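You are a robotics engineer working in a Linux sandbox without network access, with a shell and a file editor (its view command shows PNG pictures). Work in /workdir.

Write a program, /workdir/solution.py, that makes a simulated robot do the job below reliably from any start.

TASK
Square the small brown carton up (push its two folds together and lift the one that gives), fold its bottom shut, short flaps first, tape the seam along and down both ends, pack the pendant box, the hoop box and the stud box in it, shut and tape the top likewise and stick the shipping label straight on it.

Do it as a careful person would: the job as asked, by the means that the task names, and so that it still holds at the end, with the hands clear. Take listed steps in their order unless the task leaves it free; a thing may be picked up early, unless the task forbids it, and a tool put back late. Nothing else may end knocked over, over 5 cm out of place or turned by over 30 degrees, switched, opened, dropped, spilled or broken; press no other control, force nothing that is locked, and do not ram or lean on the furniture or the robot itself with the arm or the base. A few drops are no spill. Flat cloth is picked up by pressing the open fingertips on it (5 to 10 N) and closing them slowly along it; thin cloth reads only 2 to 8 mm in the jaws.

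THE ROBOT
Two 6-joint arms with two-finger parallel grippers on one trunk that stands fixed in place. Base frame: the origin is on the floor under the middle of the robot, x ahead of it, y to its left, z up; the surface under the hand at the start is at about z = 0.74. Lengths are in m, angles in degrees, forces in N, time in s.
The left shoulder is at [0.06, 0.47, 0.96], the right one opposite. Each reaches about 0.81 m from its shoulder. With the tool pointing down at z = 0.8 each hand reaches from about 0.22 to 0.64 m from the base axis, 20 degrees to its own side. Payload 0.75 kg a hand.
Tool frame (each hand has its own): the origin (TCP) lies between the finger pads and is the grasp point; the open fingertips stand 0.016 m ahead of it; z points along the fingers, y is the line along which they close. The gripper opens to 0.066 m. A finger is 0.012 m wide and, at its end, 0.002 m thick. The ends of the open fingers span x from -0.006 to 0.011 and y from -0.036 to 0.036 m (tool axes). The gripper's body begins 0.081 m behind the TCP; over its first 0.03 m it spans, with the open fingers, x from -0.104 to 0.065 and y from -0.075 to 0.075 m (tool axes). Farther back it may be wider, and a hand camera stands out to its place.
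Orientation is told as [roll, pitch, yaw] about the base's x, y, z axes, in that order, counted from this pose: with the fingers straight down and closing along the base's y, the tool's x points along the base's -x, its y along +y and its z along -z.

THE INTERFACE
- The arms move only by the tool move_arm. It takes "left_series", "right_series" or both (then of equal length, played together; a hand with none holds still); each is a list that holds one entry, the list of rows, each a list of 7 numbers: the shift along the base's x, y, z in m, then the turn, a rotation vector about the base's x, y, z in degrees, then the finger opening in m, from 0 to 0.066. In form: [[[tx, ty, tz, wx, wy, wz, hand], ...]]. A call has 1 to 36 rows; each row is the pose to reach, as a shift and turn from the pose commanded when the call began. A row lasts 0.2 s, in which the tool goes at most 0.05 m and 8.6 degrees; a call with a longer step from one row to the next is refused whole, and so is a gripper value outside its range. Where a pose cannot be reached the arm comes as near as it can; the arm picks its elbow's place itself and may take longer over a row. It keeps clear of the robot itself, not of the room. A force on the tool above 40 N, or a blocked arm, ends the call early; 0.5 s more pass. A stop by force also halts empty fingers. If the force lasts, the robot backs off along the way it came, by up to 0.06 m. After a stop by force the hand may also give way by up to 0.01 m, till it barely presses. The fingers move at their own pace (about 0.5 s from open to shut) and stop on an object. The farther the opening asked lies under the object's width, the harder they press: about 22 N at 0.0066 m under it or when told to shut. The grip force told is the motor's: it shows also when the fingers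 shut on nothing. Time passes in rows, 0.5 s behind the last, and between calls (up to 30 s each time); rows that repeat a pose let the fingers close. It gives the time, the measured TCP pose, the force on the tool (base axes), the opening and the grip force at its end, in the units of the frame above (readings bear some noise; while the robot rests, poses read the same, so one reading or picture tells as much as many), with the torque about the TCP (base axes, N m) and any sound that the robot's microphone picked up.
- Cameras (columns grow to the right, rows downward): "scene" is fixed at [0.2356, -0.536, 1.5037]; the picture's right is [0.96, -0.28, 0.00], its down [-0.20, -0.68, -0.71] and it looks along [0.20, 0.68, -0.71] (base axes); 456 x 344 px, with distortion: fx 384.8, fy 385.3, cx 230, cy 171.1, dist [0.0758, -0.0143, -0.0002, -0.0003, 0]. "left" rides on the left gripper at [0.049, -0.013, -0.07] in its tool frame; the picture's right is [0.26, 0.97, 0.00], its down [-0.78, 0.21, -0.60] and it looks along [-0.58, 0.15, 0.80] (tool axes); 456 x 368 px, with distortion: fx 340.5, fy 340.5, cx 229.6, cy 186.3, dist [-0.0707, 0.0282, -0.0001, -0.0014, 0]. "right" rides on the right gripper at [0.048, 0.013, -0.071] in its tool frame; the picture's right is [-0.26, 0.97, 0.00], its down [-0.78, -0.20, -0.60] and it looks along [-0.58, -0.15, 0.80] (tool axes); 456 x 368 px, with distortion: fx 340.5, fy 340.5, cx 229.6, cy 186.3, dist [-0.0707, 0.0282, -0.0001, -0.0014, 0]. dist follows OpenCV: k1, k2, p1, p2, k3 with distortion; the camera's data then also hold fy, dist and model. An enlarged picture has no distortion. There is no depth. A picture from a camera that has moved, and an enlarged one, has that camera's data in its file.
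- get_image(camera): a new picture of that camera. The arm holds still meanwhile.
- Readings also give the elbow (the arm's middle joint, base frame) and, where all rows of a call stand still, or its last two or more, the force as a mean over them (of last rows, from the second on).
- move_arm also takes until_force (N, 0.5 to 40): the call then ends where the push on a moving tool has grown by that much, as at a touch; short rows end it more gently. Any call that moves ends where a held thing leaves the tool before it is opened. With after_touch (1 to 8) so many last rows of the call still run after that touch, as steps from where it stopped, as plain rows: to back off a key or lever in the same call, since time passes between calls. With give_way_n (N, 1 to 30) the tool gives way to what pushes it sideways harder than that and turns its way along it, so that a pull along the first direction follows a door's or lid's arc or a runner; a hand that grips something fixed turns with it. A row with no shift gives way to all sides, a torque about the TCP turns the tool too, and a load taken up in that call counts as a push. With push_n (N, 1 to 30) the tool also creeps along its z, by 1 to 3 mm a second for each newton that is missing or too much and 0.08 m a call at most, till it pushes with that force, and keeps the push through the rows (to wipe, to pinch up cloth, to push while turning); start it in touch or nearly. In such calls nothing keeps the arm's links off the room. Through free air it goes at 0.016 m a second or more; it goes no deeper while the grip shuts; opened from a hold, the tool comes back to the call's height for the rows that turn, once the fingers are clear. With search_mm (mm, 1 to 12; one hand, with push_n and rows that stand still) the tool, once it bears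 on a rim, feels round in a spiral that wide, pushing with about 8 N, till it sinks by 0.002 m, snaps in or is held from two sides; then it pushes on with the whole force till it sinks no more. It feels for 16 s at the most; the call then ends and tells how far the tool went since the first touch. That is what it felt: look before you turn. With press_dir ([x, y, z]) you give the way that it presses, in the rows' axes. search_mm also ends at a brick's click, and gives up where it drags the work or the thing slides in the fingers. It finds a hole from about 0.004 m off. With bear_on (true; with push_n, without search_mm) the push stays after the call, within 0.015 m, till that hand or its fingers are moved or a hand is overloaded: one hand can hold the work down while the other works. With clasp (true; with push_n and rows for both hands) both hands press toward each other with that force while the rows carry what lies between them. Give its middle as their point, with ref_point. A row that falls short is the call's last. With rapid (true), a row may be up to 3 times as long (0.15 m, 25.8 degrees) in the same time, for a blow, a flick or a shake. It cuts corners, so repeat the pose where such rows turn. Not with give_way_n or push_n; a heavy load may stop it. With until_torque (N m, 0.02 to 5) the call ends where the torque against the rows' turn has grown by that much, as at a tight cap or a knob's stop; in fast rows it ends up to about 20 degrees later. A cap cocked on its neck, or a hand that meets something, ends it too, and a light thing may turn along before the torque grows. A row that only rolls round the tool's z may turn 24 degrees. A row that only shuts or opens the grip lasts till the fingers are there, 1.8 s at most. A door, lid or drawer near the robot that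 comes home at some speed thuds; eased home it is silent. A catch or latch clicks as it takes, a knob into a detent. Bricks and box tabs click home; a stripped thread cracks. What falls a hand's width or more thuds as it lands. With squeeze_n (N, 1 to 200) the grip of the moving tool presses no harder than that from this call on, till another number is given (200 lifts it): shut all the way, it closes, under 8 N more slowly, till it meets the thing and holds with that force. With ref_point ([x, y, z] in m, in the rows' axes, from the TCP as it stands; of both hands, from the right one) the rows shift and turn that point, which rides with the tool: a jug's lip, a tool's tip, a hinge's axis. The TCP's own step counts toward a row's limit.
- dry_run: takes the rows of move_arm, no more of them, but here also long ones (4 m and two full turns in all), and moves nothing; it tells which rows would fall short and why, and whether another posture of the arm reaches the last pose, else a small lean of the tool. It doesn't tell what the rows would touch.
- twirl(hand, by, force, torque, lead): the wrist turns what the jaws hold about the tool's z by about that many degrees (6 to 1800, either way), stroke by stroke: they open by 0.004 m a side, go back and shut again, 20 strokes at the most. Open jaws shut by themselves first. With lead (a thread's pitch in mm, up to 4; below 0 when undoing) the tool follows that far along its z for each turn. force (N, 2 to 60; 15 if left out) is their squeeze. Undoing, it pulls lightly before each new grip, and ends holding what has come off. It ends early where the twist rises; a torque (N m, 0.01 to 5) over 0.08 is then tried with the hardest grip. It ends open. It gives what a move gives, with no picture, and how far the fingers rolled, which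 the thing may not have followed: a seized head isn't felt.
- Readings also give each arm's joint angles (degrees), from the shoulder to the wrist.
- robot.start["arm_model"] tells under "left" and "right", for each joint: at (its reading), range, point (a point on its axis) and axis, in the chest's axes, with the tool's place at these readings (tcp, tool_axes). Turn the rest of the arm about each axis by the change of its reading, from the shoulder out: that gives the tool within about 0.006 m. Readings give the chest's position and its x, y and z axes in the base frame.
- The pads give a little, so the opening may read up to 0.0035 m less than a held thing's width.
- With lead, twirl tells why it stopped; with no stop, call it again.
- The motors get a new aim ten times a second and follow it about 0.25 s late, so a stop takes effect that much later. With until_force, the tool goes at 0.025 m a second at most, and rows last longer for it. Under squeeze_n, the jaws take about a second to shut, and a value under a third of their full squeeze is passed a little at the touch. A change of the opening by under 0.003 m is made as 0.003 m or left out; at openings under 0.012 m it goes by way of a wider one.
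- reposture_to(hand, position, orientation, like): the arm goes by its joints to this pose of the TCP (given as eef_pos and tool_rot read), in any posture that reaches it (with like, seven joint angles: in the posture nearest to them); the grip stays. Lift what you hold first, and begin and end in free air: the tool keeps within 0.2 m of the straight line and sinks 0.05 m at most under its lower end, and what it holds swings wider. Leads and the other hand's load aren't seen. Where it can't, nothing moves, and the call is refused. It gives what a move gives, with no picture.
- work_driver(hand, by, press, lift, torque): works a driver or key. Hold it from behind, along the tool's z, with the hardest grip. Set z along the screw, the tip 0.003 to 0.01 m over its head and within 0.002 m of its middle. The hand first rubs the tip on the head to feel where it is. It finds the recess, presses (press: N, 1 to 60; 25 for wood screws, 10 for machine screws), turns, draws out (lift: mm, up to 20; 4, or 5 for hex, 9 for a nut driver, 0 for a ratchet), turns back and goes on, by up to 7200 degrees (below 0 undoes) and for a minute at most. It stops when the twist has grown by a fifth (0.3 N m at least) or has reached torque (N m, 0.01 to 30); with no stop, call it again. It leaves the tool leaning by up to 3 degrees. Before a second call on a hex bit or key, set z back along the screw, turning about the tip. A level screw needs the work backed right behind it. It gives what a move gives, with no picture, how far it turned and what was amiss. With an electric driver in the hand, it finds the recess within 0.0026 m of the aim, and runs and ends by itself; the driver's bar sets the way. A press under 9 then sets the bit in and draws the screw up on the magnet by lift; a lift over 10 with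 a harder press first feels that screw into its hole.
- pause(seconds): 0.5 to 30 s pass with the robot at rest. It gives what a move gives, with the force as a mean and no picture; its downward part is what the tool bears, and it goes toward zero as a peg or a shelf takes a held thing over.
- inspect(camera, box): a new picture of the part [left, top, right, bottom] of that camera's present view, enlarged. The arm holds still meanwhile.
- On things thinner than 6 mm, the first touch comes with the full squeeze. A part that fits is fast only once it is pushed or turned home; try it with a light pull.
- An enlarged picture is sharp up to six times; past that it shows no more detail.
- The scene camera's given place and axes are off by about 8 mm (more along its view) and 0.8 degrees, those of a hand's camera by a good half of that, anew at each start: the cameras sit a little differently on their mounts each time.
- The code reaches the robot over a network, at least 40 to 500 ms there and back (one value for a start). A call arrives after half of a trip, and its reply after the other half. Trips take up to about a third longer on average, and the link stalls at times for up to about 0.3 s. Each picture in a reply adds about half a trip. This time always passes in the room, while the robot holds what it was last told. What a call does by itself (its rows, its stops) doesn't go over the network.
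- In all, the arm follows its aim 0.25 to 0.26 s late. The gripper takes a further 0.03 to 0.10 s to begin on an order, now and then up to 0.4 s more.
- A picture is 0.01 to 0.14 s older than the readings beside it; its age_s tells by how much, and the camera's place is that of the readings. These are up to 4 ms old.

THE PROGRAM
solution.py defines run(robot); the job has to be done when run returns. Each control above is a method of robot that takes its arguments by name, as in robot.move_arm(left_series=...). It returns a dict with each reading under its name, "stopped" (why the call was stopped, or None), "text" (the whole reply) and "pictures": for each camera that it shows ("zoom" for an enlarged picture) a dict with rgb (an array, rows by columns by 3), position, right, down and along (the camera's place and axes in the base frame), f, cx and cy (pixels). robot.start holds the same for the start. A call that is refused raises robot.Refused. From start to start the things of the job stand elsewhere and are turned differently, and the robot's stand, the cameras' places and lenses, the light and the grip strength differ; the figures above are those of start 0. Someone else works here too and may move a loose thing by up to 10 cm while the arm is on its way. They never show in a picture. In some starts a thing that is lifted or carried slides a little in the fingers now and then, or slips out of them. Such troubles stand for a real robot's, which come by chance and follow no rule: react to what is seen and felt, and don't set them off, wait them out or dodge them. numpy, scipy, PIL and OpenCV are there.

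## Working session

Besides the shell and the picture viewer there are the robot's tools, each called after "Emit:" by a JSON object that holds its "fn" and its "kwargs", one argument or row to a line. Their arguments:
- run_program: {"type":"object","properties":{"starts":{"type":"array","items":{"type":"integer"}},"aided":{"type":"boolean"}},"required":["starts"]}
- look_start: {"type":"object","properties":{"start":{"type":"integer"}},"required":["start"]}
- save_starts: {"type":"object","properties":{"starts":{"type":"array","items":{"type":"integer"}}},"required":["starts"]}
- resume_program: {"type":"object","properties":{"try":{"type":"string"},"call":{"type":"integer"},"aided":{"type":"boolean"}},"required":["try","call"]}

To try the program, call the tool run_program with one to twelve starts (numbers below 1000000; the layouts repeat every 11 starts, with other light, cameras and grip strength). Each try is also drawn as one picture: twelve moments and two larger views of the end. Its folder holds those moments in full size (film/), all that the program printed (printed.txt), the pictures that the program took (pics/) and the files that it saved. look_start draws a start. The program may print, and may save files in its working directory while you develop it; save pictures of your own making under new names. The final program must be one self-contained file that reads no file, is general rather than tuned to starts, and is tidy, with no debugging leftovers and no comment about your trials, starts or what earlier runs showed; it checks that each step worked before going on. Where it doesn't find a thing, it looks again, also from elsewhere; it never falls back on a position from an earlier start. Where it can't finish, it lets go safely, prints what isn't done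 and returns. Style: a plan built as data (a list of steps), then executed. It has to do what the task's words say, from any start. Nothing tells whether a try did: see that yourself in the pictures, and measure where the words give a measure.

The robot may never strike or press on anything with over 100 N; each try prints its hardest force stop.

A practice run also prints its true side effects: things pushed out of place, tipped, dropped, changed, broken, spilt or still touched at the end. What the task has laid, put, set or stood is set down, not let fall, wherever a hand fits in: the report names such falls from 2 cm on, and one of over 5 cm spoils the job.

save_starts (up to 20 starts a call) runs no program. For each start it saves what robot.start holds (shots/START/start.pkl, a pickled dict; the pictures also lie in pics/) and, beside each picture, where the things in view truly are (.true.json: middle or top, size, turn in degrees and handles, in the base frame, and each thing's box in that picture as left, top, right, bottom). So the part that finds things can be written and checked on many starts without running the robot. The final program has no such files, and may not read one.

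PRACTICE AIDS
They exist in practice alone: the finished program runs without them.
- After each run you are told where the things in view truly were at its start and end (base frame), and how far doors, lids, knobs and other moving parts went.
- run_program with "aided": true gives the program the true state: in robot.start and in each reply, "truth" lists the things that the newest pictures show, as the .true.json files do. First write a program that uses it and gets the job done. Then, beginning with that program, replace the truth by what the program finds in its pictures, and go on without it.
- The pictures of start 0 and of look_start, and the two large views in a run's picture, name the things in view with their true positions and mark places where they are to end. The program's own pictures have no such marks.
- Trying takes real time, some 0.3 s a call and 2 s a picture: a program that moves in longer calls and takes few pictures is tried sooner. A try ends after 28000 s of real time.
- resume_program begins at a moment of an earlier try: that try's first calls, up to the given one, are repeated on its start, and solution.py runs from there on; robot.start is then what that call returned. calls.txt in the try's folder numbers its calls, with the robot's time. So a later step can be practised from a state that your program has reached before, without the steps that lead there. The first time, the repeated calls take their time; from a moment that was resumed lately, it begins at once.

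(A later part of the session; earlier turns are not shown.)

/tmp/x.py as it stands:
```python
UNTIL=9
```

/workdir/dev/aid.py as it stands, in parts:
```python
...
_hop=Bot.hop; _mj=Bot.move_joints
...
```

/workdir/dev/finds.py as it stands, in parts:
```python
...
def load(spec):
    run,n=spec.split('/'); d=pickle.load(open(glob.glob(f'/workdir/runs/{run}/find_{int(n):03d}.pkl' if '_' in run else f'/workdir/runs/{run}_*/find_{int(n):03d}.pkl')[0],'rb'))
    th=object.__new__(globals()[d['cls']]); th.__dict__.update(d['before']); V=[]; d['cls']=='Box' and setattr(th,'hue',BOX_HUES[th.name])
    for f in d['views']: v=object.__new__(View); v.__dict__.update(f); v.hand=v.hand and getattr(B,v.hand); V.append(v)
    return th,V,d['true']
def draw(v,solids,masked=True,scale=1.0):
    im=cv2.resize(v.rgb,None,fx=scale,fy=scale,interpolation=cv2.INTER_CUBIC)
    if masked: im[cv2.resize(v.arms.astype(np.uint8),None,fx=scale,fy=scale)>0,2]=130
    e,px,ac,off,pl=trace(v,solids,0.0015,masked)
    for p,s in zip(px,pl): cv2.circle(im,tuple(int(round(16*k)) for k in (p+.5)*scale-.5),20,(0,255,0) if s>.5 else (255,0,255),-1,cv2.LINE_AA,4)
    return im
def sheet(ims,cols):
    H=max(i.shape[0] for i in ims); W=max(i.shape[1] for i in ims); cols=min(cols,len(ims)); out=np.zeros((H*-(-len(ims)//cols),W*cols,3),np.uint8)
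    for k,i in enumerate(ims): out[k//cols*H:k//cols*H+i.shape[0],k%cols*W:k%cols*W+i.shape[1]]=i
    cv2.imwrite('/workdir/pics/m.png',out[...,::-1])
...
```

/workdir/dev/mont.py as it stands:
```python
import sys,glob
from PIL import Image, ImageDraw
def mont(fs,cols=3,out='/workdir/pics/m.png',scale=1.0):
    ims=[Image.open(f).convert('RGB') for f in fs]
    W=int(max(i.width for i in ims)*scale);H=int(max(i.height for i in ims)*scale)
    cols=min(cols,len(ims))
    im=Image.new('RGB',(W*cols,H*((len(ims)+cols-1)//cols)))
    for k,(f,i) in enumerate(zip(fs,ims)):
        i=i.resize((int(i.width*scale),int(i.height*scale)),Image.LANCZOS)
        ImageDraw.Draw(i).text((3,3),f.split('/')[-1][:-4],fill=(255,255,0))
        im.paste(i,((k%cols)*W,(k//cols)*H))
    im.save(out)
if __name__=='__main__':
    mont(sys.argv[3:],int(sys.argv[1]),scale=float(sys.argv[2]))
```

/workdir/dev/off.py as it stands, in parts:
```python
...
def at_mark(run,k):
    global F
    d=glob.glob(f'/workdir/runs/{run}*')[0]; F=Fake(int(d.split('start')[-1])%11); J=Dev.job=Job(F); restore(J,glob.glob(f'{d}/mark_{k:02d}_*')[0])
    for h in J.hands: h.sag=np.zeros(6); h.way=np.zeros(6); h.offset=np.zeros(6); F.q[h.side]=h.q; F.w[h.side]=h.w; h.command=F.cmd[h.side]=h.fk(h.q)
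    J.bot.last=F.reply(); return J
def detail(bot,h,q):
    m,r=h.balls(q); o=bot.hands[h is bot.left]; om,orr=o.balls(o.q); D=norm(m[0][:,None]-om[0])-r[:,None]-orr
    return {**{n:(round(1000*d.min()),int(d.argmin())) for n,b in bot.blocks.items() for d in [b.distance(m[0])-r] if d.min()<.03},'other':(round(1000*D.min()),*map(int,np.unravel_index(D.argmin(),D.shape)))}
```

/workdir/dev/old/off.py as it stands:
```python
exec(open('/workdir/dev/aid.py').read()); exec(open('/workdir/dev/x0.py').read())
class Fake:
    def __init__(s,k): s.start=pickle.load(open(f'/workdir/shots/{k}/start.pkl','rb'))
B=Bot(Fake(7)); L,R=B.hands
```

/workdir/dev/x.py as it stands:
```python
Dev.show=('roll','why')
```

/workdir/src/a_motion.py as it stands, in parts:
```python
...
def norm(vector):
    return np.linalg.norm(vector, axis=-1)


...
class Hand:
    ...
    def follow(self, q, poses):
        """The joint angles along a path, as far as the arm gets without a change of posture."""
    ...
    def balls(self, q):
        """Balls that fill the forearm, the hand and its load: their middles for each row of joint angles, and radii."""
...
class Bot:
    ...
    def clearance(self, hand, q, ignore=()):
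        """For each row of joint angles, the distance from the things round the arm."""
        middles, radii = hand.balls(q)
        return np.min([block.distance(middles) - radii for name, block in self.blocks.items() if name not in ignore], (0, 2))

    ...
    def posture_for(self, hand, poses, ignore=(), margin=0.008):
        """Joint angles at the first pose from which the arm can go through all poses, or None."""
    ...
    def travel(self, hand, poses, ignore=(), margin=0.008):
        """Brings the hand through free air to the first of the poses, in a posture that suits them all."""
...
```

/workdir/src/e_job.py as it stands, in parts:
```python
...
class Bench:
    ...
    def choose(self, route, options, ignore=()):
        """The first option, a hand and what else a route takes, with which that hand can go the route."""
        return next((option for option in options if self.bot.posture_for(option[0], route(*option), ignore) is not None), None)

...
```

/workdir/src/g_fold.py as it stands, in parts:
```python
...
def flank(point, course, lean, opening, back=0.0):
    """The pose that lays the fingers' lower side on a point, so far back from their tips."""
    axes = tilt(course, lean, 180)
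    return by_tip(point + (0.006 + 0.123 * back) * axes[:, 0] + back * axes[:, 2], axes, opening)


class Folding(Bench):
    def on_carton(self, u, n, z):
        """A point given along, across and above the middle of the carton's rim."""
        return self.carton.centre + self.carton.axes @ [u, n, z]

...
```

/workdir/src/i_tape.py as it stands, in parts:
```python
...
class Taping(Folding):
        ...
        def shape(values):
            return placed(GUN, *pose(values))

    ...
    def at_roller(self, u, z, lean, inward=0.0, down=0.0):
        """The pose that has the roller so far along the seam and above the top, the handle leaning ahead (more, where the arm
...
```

View /workdir/pics/m.png

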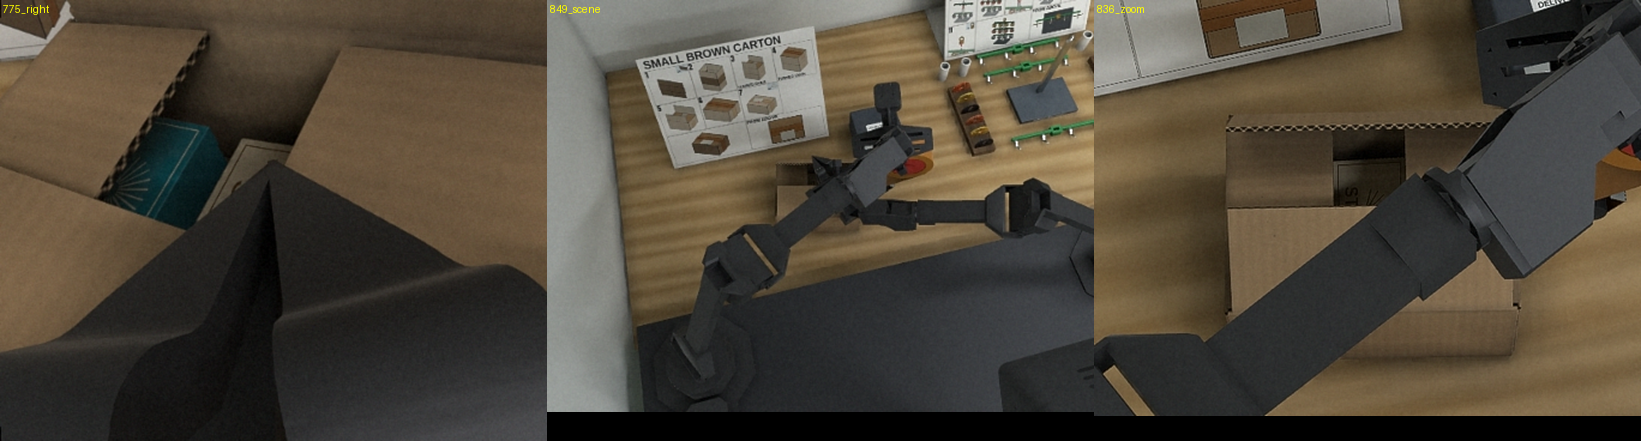

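```bash
cd /workdir; cat dev/off.py; ls runs/109_start71/mark_34* runs/109_start66/mark_13*
```

```text
"""off.py: exec, then J=at_mark(run,k) gives a job on the ideal robot in the state of a mark"""
src_=open('/workdir/dev/fake.py').read(); exec(src_[:src_.index("exec(open('/workdir/dev/x.py')")])
def at_mark(run,k):
    global F
    d=glob.glob(f'/workdir/runs/{run}*')[0]; F=Fake(int(d.split('start')[-1])%11); J=Dev.job=Job(F); restore(J,glob.glob(f'{d}/mark_{k:02d}_*')[0])
    for h in J.hands: h.sag=np.zeros(6); h.way=np.zeros(6); h.offset=np.zeros(6); F.q[h.side]=h.q; F.w[h.side]=h.w; h.command=F.cmd[h.side]=h.fk(h.q)
    J.bot.last=F.reply(); return J
def detail(bot,h,q):
    m,r=h.balls(q); o=bot.hands[h is bot.left]; om,orr=o.balls(o.q); D=norm(m[0][:,None]-om[0])-r[:,None]-orr
    return {**{n:(round(1000*d.min()),int(d.argmin())) for n,b in bot.blocks.items() for d in [b.distance(m[0])-r] if d.min()<.03},'other':(round(1000*D.min()),*map(int,np.unravel_index(D.argmin(),D.shape)))}
runs/109_start66/mark_13_568.80_0.4561_-0.6018.pkl
runs/109_start66/mark_13_627.60_0.4816_-0.6006.pkl
runs/109_start71/mark_34_1352.00_0.3760_-0.6144.pkl
runs/109_start71/mark_34_1483.20_0.3801_-0.6066.pkl
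runs/109_start71/mark_34_1646.00_0.3685_-0.6114.pkl
```

```bash
cd /workdir; sed -i 's|def at_mark(run,k):|def at_mark(run,k,nth=0):|; s|restore(J,glob.glob(f.{d}/mark_{k:02d}_\*.)\[0\])|restore(J,sorted(glob.glob(f"{d}/mark_{k:02d}_*"),key=lambda f:float(f.split("_")[-3]))[nth])|' dev/off.py; cat > /tmp/t.py <<'E'
exec(open('/workdir/dev/off.py').read())
for run,k,nth in [('109_start71',34,0),('109_start71',34,1),('109_start71',34,2),('109_start71',14,0),('109_start66',34,0),('109_start69',34,0),('109_start72',34,0),('109_start76',34,0),('109_start76',14,0)]:
    J=at_mark(run,k,nth); R=J.right
    stops=[(0.03, 0.09, 66), (0.053, 0.074, 63), (0.053, 0.06, 63),(0.034, 0.04, 68), (0.024, 0.02, 70), (0.02, 0.012, 68)]
    def route(hand, swing): return [flank(J.on_carton(-.01, n, z), J.carton.values[2] + 90 + swing, lean, 0) for n, z, lean in (*stops, (0.018, 0.006, 66))]
    o=J.choose(route, [(R, s) for s in range(10, 41, 5)], ['carton']); P=route(*o); q=J.bot.posture_for(R,P,['carton']); Q=R.follow(q,P)
    print(run,k,J.carton.values[:3],o[1],Q[-1].round(),[detail(J.bot,R,q)['other'] for q in Q[1::2]+Q[-1:]])
E
python3 /tmp/t.py
```

```text
109_start71 34 [   0.402    0.135 -102.83 ] 35 [ 71.  62.  52. -79.  45. -80.] [(24, 7, 14), (17, 7, 15), (22, 7, 17), (23, 7, 17)]
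109_start71 34 [   0.402    0.135 -102.518] 30 [ 72.  65.  44. -75.  51. -83.] [(28, 7, 14), (24, 7, 15), (29, 7, 17), (30, 7, 17)]
109_start71 34 [   0.398    0.121 -102.535] 25 [ 73.  65.  44. -74.  56. -82.] [(33, 18, 9), (32, 7, 15), (38, 7, 17), (38, 7, 17)]
109_start71 14 [  0.405   0.13  -99.782] 30 [ 71.  55.  50. -71.  49. -90.] [(24, 7, 14), (23, 7, 15), (29, 7, 17), (30, 7, 17)]
109_start66 34 [   0.384    0.112 -100.968] 20 [ 75.  65.  46. -73.  60. -79.] [(40, 7, 14), (42, 7, 15), (47, 7, 17), (47, 7, 17)]
109_start69 34 [   0.399    0.118 -102.59 ] 25 [ 73.  65.  46. -74.  56. -81.] [(34, 7, 14), (33, 7, 15), (38, 7, 17), (38, 7, 17)]
109_start72 34 [   0.397    0.126 -103.982] 30 [ 73.  63.  49. -76.  52. -80.] [(28, 7, 14), (24, 7, 15), (29, 7, 17), (30, 7, 17)]
109_start76 34 [   0.391    0.115 -101.95 ] 25 [ 74.  63.  50. -76.  55. -78.] [(33, 7, 14), (33, 7, 15), (38, 7, 17), (38, 7, 17)]
109_start76 14 [   0.403    0.121 -101.576] 30 [ 72.  54.  53. -72.  50. -88.] [(21, 7, 14), (21, 7, 15), (29, 7, 17), (30, 7, 17)]
```

```bash
cd /workdir; cat > /tmp/t.py <<'E'
exec(open('/workdir/dev/off.py').read())
for run,k,nth in [('109_start66',13,0),('109_start66',13,1),('109_start69',13,0),('109_start71',13,0),('109_start72',13,0),('109_start76',13,0),('109_start75',13,0)]:
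    J=at_mark(run,k,nth); L=J.left; print(run,J.gun.values,L.q.round())
    def hop(s,h,q):
        path=np.linspace(h.q,q,10); m,r=h.balls(path); own=(norm(m[:,14:22,None]-m[:,None,22:])-r[14:22,None]-r[22:]).min()
        print('   ',q.round(),h.fk(q)[0],'room',round(1000*s.clearance(h,path).min()),'own',round(own*1000),detail(s,h,q)); _hop(s,h,q)
    Bot.hop=hop; J.aside=0
    J.bot.travel(L, [J.at_roller(0.14, 0, 10), J.at_roller(0.135, -J.tab, 8)], ['carton'])
E
python3 /tmp/t.py; sed -n 388,397p runs/109_start66/calls.txt; ls runs/109_start66/pics | grep -E '^(38|39|40)' | grep png
```

```text
109_start66 [ 0.491  0.52  10.938] [  -2.    8.  109.   -4.   52. -163.]
    [  35.  -14.  106.  -27.   62. -165.] [0.413 0.319 1.097] room 32 own 103 {'other': (665, 13, 14)}
    [  72.  -36.  102.  -50.   72. -167.] [0.277 0.274 1.271] room 44 own 95 {'other': (594, 17, 14)}
    [  70.  -25.   92.  -31.   81. -104.] [0.257 0.224 1.232] room 44 own 95 {'other': (545, 10, 14)}
    [ 68. -14.  81. -11.  90. -41.] [0.222 0.172 1.203] room 61 own 100 {'other': (459, 10, 14)}
    [ 66.  -3.  70.   9. 100.  22.] [0.181 0.125 1.189] room 38 own 107 {'other': (426, 14, 14)}
    [ 63.   8.  59.  29. 109.  85.] [0.147 0.088 1.19 ] room 141 own 85 {'other': (323, 14, 14)}
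    [ 61.  19.  48.  49. 118. 148.] [0.129 0.067 1.2  ] room 146 own 47 {'other': (253, 17, 14)}
    [ 63.  22.  52.  10.  94. 104.] [0.25  0.009 1.109] room 53 own 47 {'other': (327, 14, 14)}
    [ 65.  25.  55. -28.  69.  61.] [ 0.379 -0.015  1.106] room 15 own 90 {'carton': (15, 15), 'other': (412, 6, 14)}
109_start66 [ 0.509  0.532 17.756] [  -2.   12.  103.   -4.   53. -162.]
    [  7.  13.  74.  11.  82. -97.] [0.516 0.373 1.066] room 32 own 102 {'other': (770, 22, 14)}
    [ 17.  13.  45.  27. 110. -31.] [0.432 0.271 1.22 ] room 49 own 97 {'other': (665, 14, 14)}
    [37.  6. 55.  0. 80. 25.] [0.438 0.18  1.244] room 36 own 97 {'other': (575, 14, 14)}
    [ 58.  -2.  66. -26.  50.  82.] [0.377 0.087 1.328] room 58 own 120 {'other': (462, 14, 14)}
    [ 65.  25.  55. -28.  69.  61.] [ 0.379 -0.015  1.106] room 15 own 120 {'carton': (15, 15), 'other': (412, 6, 14)}
109_start69 [ 0.486  0.52  10.168] [  -2.    7.  110.   -4.   51. -164.]
    [  -2.  -14.   96.   53.   84. -167.] [0.384 0.321 1.198] room 33 own 85 {'other': (726, 14, 14)}
    [  12.  -15.   85.   37.   86. -107.] [0.352 0.282 1.224] room 87 own 85 {'other': (672, 10, 14)}
    [ 27. -16.  75.  21.  89. -47.] [0.322 0.258 1.264] room 81 own 95 {'other': (616, 14, 14)}
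    [ 41. -17.  65.   5.  91.  13.] [0.29  0.248 1.318] room 89 own 110 {'other': (549, 14, 14)}
    [ 55. -18.  55. -12.  94.  72.] [0.257 0.255 1.381] room 132 own 100 {'other': (507, 17, 14)}
    [ 70. -19.  44. -28.  96. 132.] [0.228 0.284 1.442] room 123 own 80 {'other': (514, 17, 14)}
    [ 68.   3.  49. -28.  83.  96.] [0.314 0.098 1.316] room 123 own 80 {'other': (420, 17, 14)}
    [ 66.  26.  53. -28.  70.  61.] [ 0.379 -0.02   1.106] room 15 own 101 {'carton': (15, 15), 'other': (408, 6, 14)}
109_start71 [0.388 0.517 9.779] [  -2.  -10.  131.   -4.   48. -164.]
    [  21.   -6.   88.   -6.   83. -158.] [0.419 0.351 1.112] room 32 own 87 {'other': (720, 10, 14)}
    [  45.   -2.   46.   -8.  118. -152.] [0.305 0.262 1.288] room 40 own 45 {'other': (611, 7, 14)}
    [ 49.   3.  47. -13. 106. -88.] [0.344 0.214 1.272] room 118 own 45 {'other': (536, 10, 14)}
    [ 53.   7.  48. -19.  95. -25.] [0.375 0.164 1.257] room 112 own 85 {'other': (545, 10, 14)}
    [ 57.  11.  50. -25.  83.  39.] [0.396 0.109 1.243] room 56 own 110 {'other': (512, 6, 14)}
    [ 61.  15.  51. -30.  72. 102.] [0.405 0.051 1.229] room 53 own 108 {'other': (472, 14, 15)}
    [ 65.  19.  53. -36.  60. 166.] [ 0.399 -0.01   1.213] room 80 own 104 {'other': (419, 17, 7)}
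    [ 65.  22.  55. -32.  65. 114.] [ 0.393 -0.011  1.158] room 87 own 105 {'other': (426, 9, 14)}
    [ 65.  24.  56. -29.  69.  62.] [ 0.384 -0.007  1.106] room 15 own 110 {'carton': (15, 15), 'other': (420, 6, 14)}
109_start72 [ 0.491  0.518 10.038] [  -2.    8.  109.   -4.   52. -163.]
    [  50.    7.   87.   -6.   17. -141.] [0.434 0.027 1.162] room 32 own 111 {'other': (505, 7, 14)}
    [ 50.   8.  79.  -4.  25. -78.] [0.44  0.022 1.185] room 93 own 132 {'other': (458, 10, 14)}
    [ 50.  10.  72.  -1.  32. -14.] [0.442 0.02  1.207] room 56 own 135 {'other': (501, 6, 14)}
    [50. 12. 65.  1. 39. 49.] [0.441 0.018 1.23 ] room 40 own 135 {'other': (451, 14, 15)}
    [ 65.  25.  56. -27.  68.  58.] [ 0.379 -0.017  1.106] room 15 own 121 {'carton': (15, 15), 'other': (411, 6, 14)}
109_start76 [ 0.383  0.52  10.499] [  -3.  -11.  131.   -4.   48. -164.]
    [  19.    0.   81.  -21.   99. -101.] [0.417 0.421 1.118] room 32 own 87 {'other': (710, 10, 14)}
    [ 33.  -2.  80. -22.  80. -53.] [0.447 0.301 1.151] room 82 own 87 {'other': (639, 10, 14)}
    [ 48.  -3.  78. -22.  61.  -5.] [0.423 0.168 1.211] room 53 own 115 {'other': (571, 6, 14)}
    [ 62.  -5.  77. -22.  42.  44.] [0.339 0.056 1.29 ] room 54 own 131 {'other': (414, 14, 14)}
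    [ 66.  25.  55. -28.  69.  60.] [ 0.378 -0.016  1.106] room 15 own 120 {'carton': (15, 15), 'other': (410, 6, 14)}
109_start75 [0.483 0.605 9.959] [-15.   9. 108.   3.  52. 167.]
    [  0.   7.  89.   3.  58. 128.] [0.54  0.461 1.04 ] room 33 own 110 {'other': (779, 22, 14)}
    [ 50.  24.  58. -10.  50.  93.] [0.477 0.009 1.129] room 29 own 111 {'other': (459, 17, 7)}
    [ 64.  22.  61. -27.  66.  58.] [ 0.378 -0.004  1.106] room 15 own 122 {'carton': (15, 15), 'other': (420, 6, 14)}
388 567.6 s get_image
389 568.8 s pause
390 573.9 s reposture_to
391 575.5 s reposture_to
392 577.1 s reposture_to
393 578.8 s reposture_to
394 580.4 s reposture_to
395 582.2 s reposture_to
396 582.4 s get_image
397 584.2 s move_arm
390_zoom.png
399_zoom.png
```

```bash
cd /workdir; ls runs/109_start66/pics | grep -E 'scene.png' | tr '\n' ' '; python3 - <<'E'
import pickle
s=pickle.load(open('/workdir/shots/7/start.pkl','rb')); print(s['arm_model']['left']['range'])
E
python3 dev/mont.py 3 1.0 shots/{1,4,8}/pics/*scene.png
```

```text
000_scene.png 001_scene.png 1050_scene.png 440_scene.png 658_scene.png 696_scene.png 724_scene.png [[-175.0, 175.0], [-104.0, 70.0], [0.0, 0.0], [2.0, 178.0], [-175.0, 175.0], [-105.0, 126.0], [-175.0, 175.0]]
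```

View /workdir/runs/109_start66/film.png

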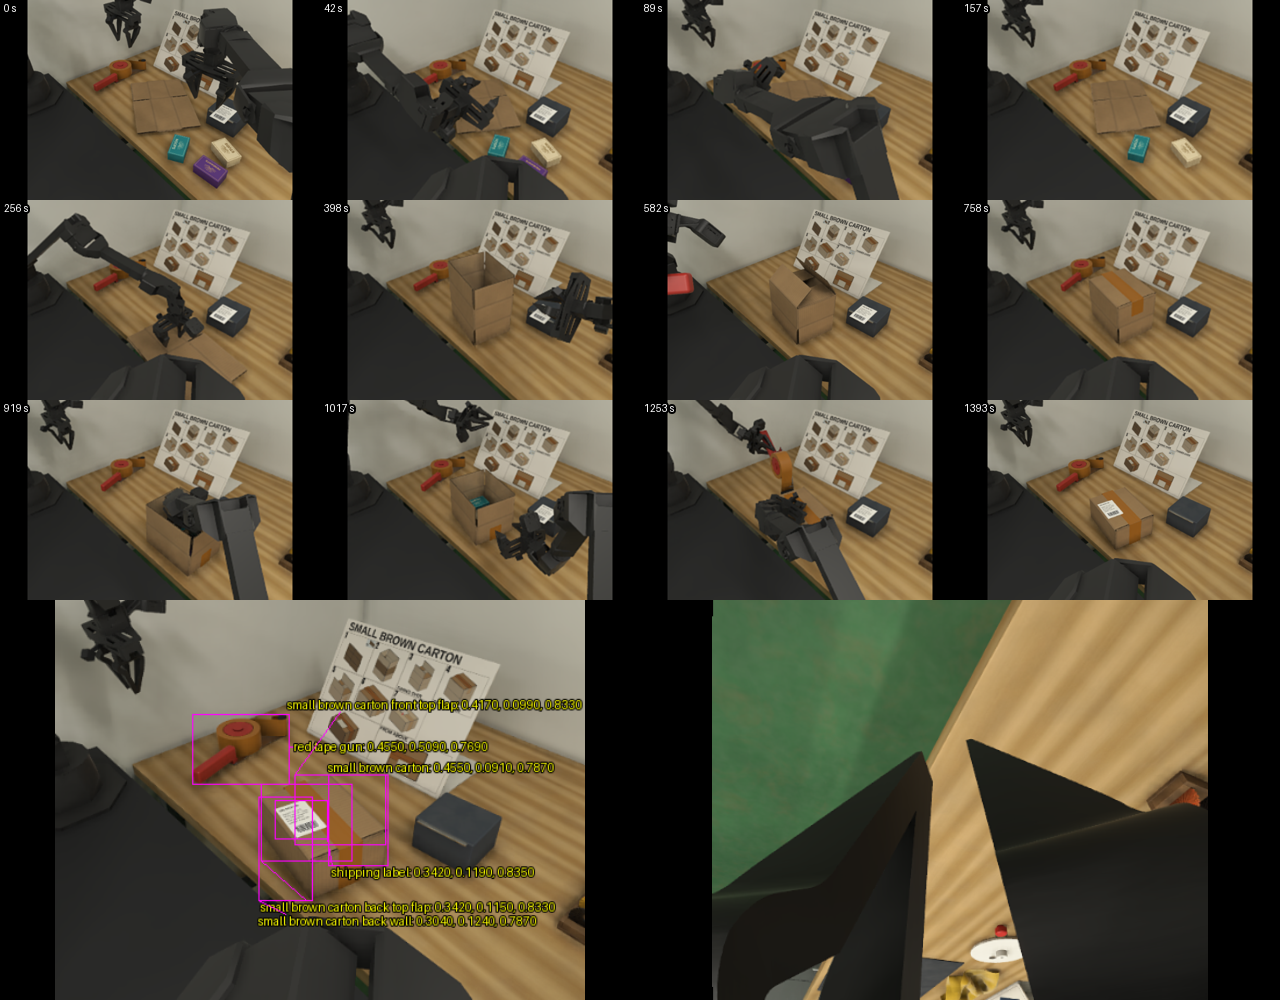

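```bash
cd /workdir; python3 dev/dig.py 109/76 '== 2 ' 3 34 | cut -c1-130; python3 dev/finds.py 109_start76/{15,16,17,19,21,27} | cut -c1-170
```

```text
f12 pendan r q.82 [.289 -.381] [90] err [3, 0, 0] 0s
== 1 ('clear_boxes',) done: call 138 t 209 rss 239
f13 carton s q.83 [.28 .221] [9, 1] err [2, 1, 0, -1] 0s
== 2 ('see_blank',) done: call 140 t 210 rss 239
f14 carton sl q.76 [.28 .222] [9, 1] err [2, 1, 1, -1] 1s
f15 carton sl q.28 NOT FOUND [.31 .04] [-90, 1] err [14, 55, -75, -1] 2s
f16 carton slr q.25 NOT FOUND [.31 .04] [-90, 1] err [14, 55, -75, -1] 3s
f17 carton slrlr q.26 NOT FOUND [.31 .04] [-90, 1] err [14, 55, -75, -1] 5s
f18 carton slrlrlr q.23 NOT FOUND [.31 .04] [-90, 1] err [14, 55, -75, -1] 6s
f20 carton sl q.77 [.294 -.013] [-15, 1] err [-2, 2, 0, -1] 1s
f21 carton sl q.25 NOT FOUND [.304 .042] [-90, 1] err [18, 20, -59, -1] 2s
f22 carton slr q.19 NOT FOUND [.304 .042] [-90, 1] err [18, 20, -59, -1] 3s
f23 carton slrlr q.19 NOT FOUND [.304 .042] [-90, 1] err [18, 20, -59, -1] 5s
f24 carton slrlrlr q.23 NOT FOUND [.304 .042] [-90, 1] err [18, 20, -59, -1] 6s
f26 carton sl q.73 [.284 .024] [-30, 2] err [-2, 2, 0, 0] 1s
f27 carton sl q.28 NOT FOUND [.305 .043] [-90, 2] err [23, 32, -58, 0] 2s
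f28 carton slr q.23 NOT FOUND [.305 .043] [-90, 2] err [23, 32, -58, 0] 3s
f29 carton slrlr q.20 NOT FOUND [.305 .043] [-90, 2] err [23, 32, -58, 0] 5s
f30 carton slrlrlr q.25 NOT FOUND [.305 .043] [-90, 2] err [23, 32, -58, 0] 6s
f32 carton sl q.72 [.28 .013] [-31, 1] err [-2, 2, 0, -1] 1s
f33 carton sl q.66 [.297 .007] [-53, 1] err [2, -1, 0, -1] 2s
f34 carton sl q.71 [.298 .007] [-53, 1] err [2, -1, 0, -1] 1s
f35 carton sl q.60 [.301 .034] [-73, 1] err [0, 0, 1, -1] 2s
f36 carton sl q.73 [.302 .034] [-73, 1] err [1, -1, 1, -1] 1s
f37 carton sl q.73 [.304 .033] [-85, 1] err [0, -1, 0, -1] 1s
RETRY 380 ('slide_blank',) Failed('the flat carton does not slide into place') g:45
c [.31 -.04 .746] yaw -86 phi 2
f38 carton s q.79 [.304 .033] [-85, 2] err [0, -2, 0, 0] 0s
== 2 ('see_blank',) done: call 387 t 632 rss 239
== 3 ('slide_blank',) done: call 388 t 634 rss 239
f39 carton sr q.66 [.305 .039] [-84, 27] err [-2, -3, 0, 2] 1s
== 4 ('lift_fold',) done: call 421 t 670 rss 254
f40 carton s q.72 [.307 .085] [-84, 79] err [-2, 3, 0, -1] 5s
== 5 ('overbend',) done: call 443 t 712 rss 254
f41 carton s q.80 [.307 .083] [-84, 80] err [-2, 1, 0, 0] 0s
f42 carton s q.68 [.4 .124] [-105, 92, 2, -1, -1, 1] err [2, 3, 0, 0, 2, -1, -1, 1] 0s
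== 6 ('stand_up',) done: call 465 t 747 rss 254
f43 carton s q.68 [.4 .124] [-105, 92, 2, -1, -1, 2] err [2, 3, 0, 0, 2, -1, -1, 2] 0s
109_start76/15 carton False q0.28 [  0.31    0.04  -89.851   0.959] err [ 14.  55. -75.  -1.] true scores [0.66, 0.34] 1.8s
109_start76/16 carton False q0.25 [  0.31    0.04  -89.851   0.959] err [ 14.  55. -75.  -1.] true scores [0.67, 0.39, 0.41] 2.4s
109_start76/17 carton False q0.26 [  0.31    0.04  -89.851   0.959] err [ 14.  55. -75.  -1.] true scores [0.68, 0.4, 0.42, 0.47, 0.39] 3.9sTraceback (most recent call last):
  File "/workdir/dev/finds.py", line 24, in <module>
    th,V,tv=load(spec); t=time.time(); ok=th.update(V); tv=None if tv is None else np.where(np.isnan(tv),th.values,tv)
            ~~~~^^^^^^
  File "/workdir/dev/finds.py", line 7, in load
    run,n=spec.split('/'); d=pickle.load(open(glob.glob(f'/workdir/runs/{run}/find_{int(n):03d}.pkl' if '_' in run else f'/workdir/runs/{run}_*/find_{int(n):03d}.pkl')[0],'rb'))
                                              ~~~~~~~~~~~~~~~~~~~~~~~~~~~~~~~~~~~~~~~~~~~~~~~~~~~~~~~~~~~~~~~~~~~~~~~~~~~~~~~~~~~~~~~~~~~~~~~~~~~~~~~~~~~~~~~~~~~~~~~~~^^^
IndexError: list index out of range
```

View /workdir/pics/m.png

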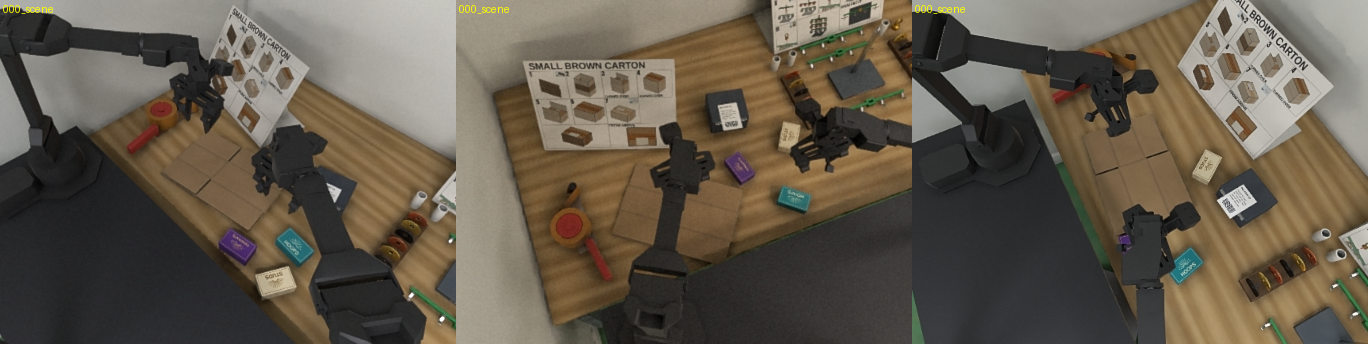

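```bash
cd /workdir; python3 - <<'E'
exec(open('/workdir/dev/finds.py').read().split("if __name__")[0])
ims=[]
for n in (13,15,21,27,33,35):
    th,V,tv=load(f'109_start76/{n}'); ims.append(draw(V[0],th.shape(tv),False,0.8))
sheet(ims,3)
E
for f in runs/10[89]*/log.txt; do echo -n "${f:5:11} "; sed -n '/^== 1 /,/^== 3 /p' $f | grep -E '^  f[0-9]+ carton' | grep -v NOT | sed -E 's/.*q[0-9.]+ \[ *([-0-9.]+) +([-0-9.]+) *\] \[(-?[0-9]+).*/\1,\2,\3/; s/0\././g' | uniq | tr '\n' ' '; echo; done
```

```text
108_start56 .417,.252,-81 .417,.255,-81 .322,.047,-85 .323,.047,-85 .325,.037,-87 
108_start57 .447,.259,-67 .448,.26,-67 .35,.048,-72 .35,.05,-73 .349,.041,-82 .349,.046,-82 .349,.045,-84 
108_start59 .422,.365,-127 .422,.366,-127 .328,.04,-97 .328,.042,-98 .327,.029,-97 .328,.032,-97 .326,.037,-96 
108_start62 .379,.268,-91 .379,.27,-91 .329,.035,-89 
108_start63 .396,.346,-97 .396,.352,-97 .316,.045,-86 
108_start65 .28,.221,9 
109_start66 .516,.26,-123 .367,.039,-100 .368,.04,-101 .355,.032,-98 .354,.03,-98 .355,.03,-98 .351,.029,-97 
109_start69 .513,.265,-127 .517,.27,-127 .366,.039,-98 .362,.033,-96 .354,.036,-94 
109_start71 .317,.27,-90 .32,.275,-90 .317,.044,-85 
109_start72 .503,.244,-85 .504,.246,-85 .357,.037,-88 
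109_start75 .378,.345,-91 .377,.346,-91 .352,.047,-81 .354,.044,-81 .357,.039,-84 .357,.044,-84 .351,.04,-85 
109_start76 .28,.221,9 .28,.222,9 .294,-.013,-15 .284,.024,-30 .28,.013,-31 .297,.007,-53 .298,.007,-53 .301,.034,-73 .302,.034,-73 .304,.033,-85 
```

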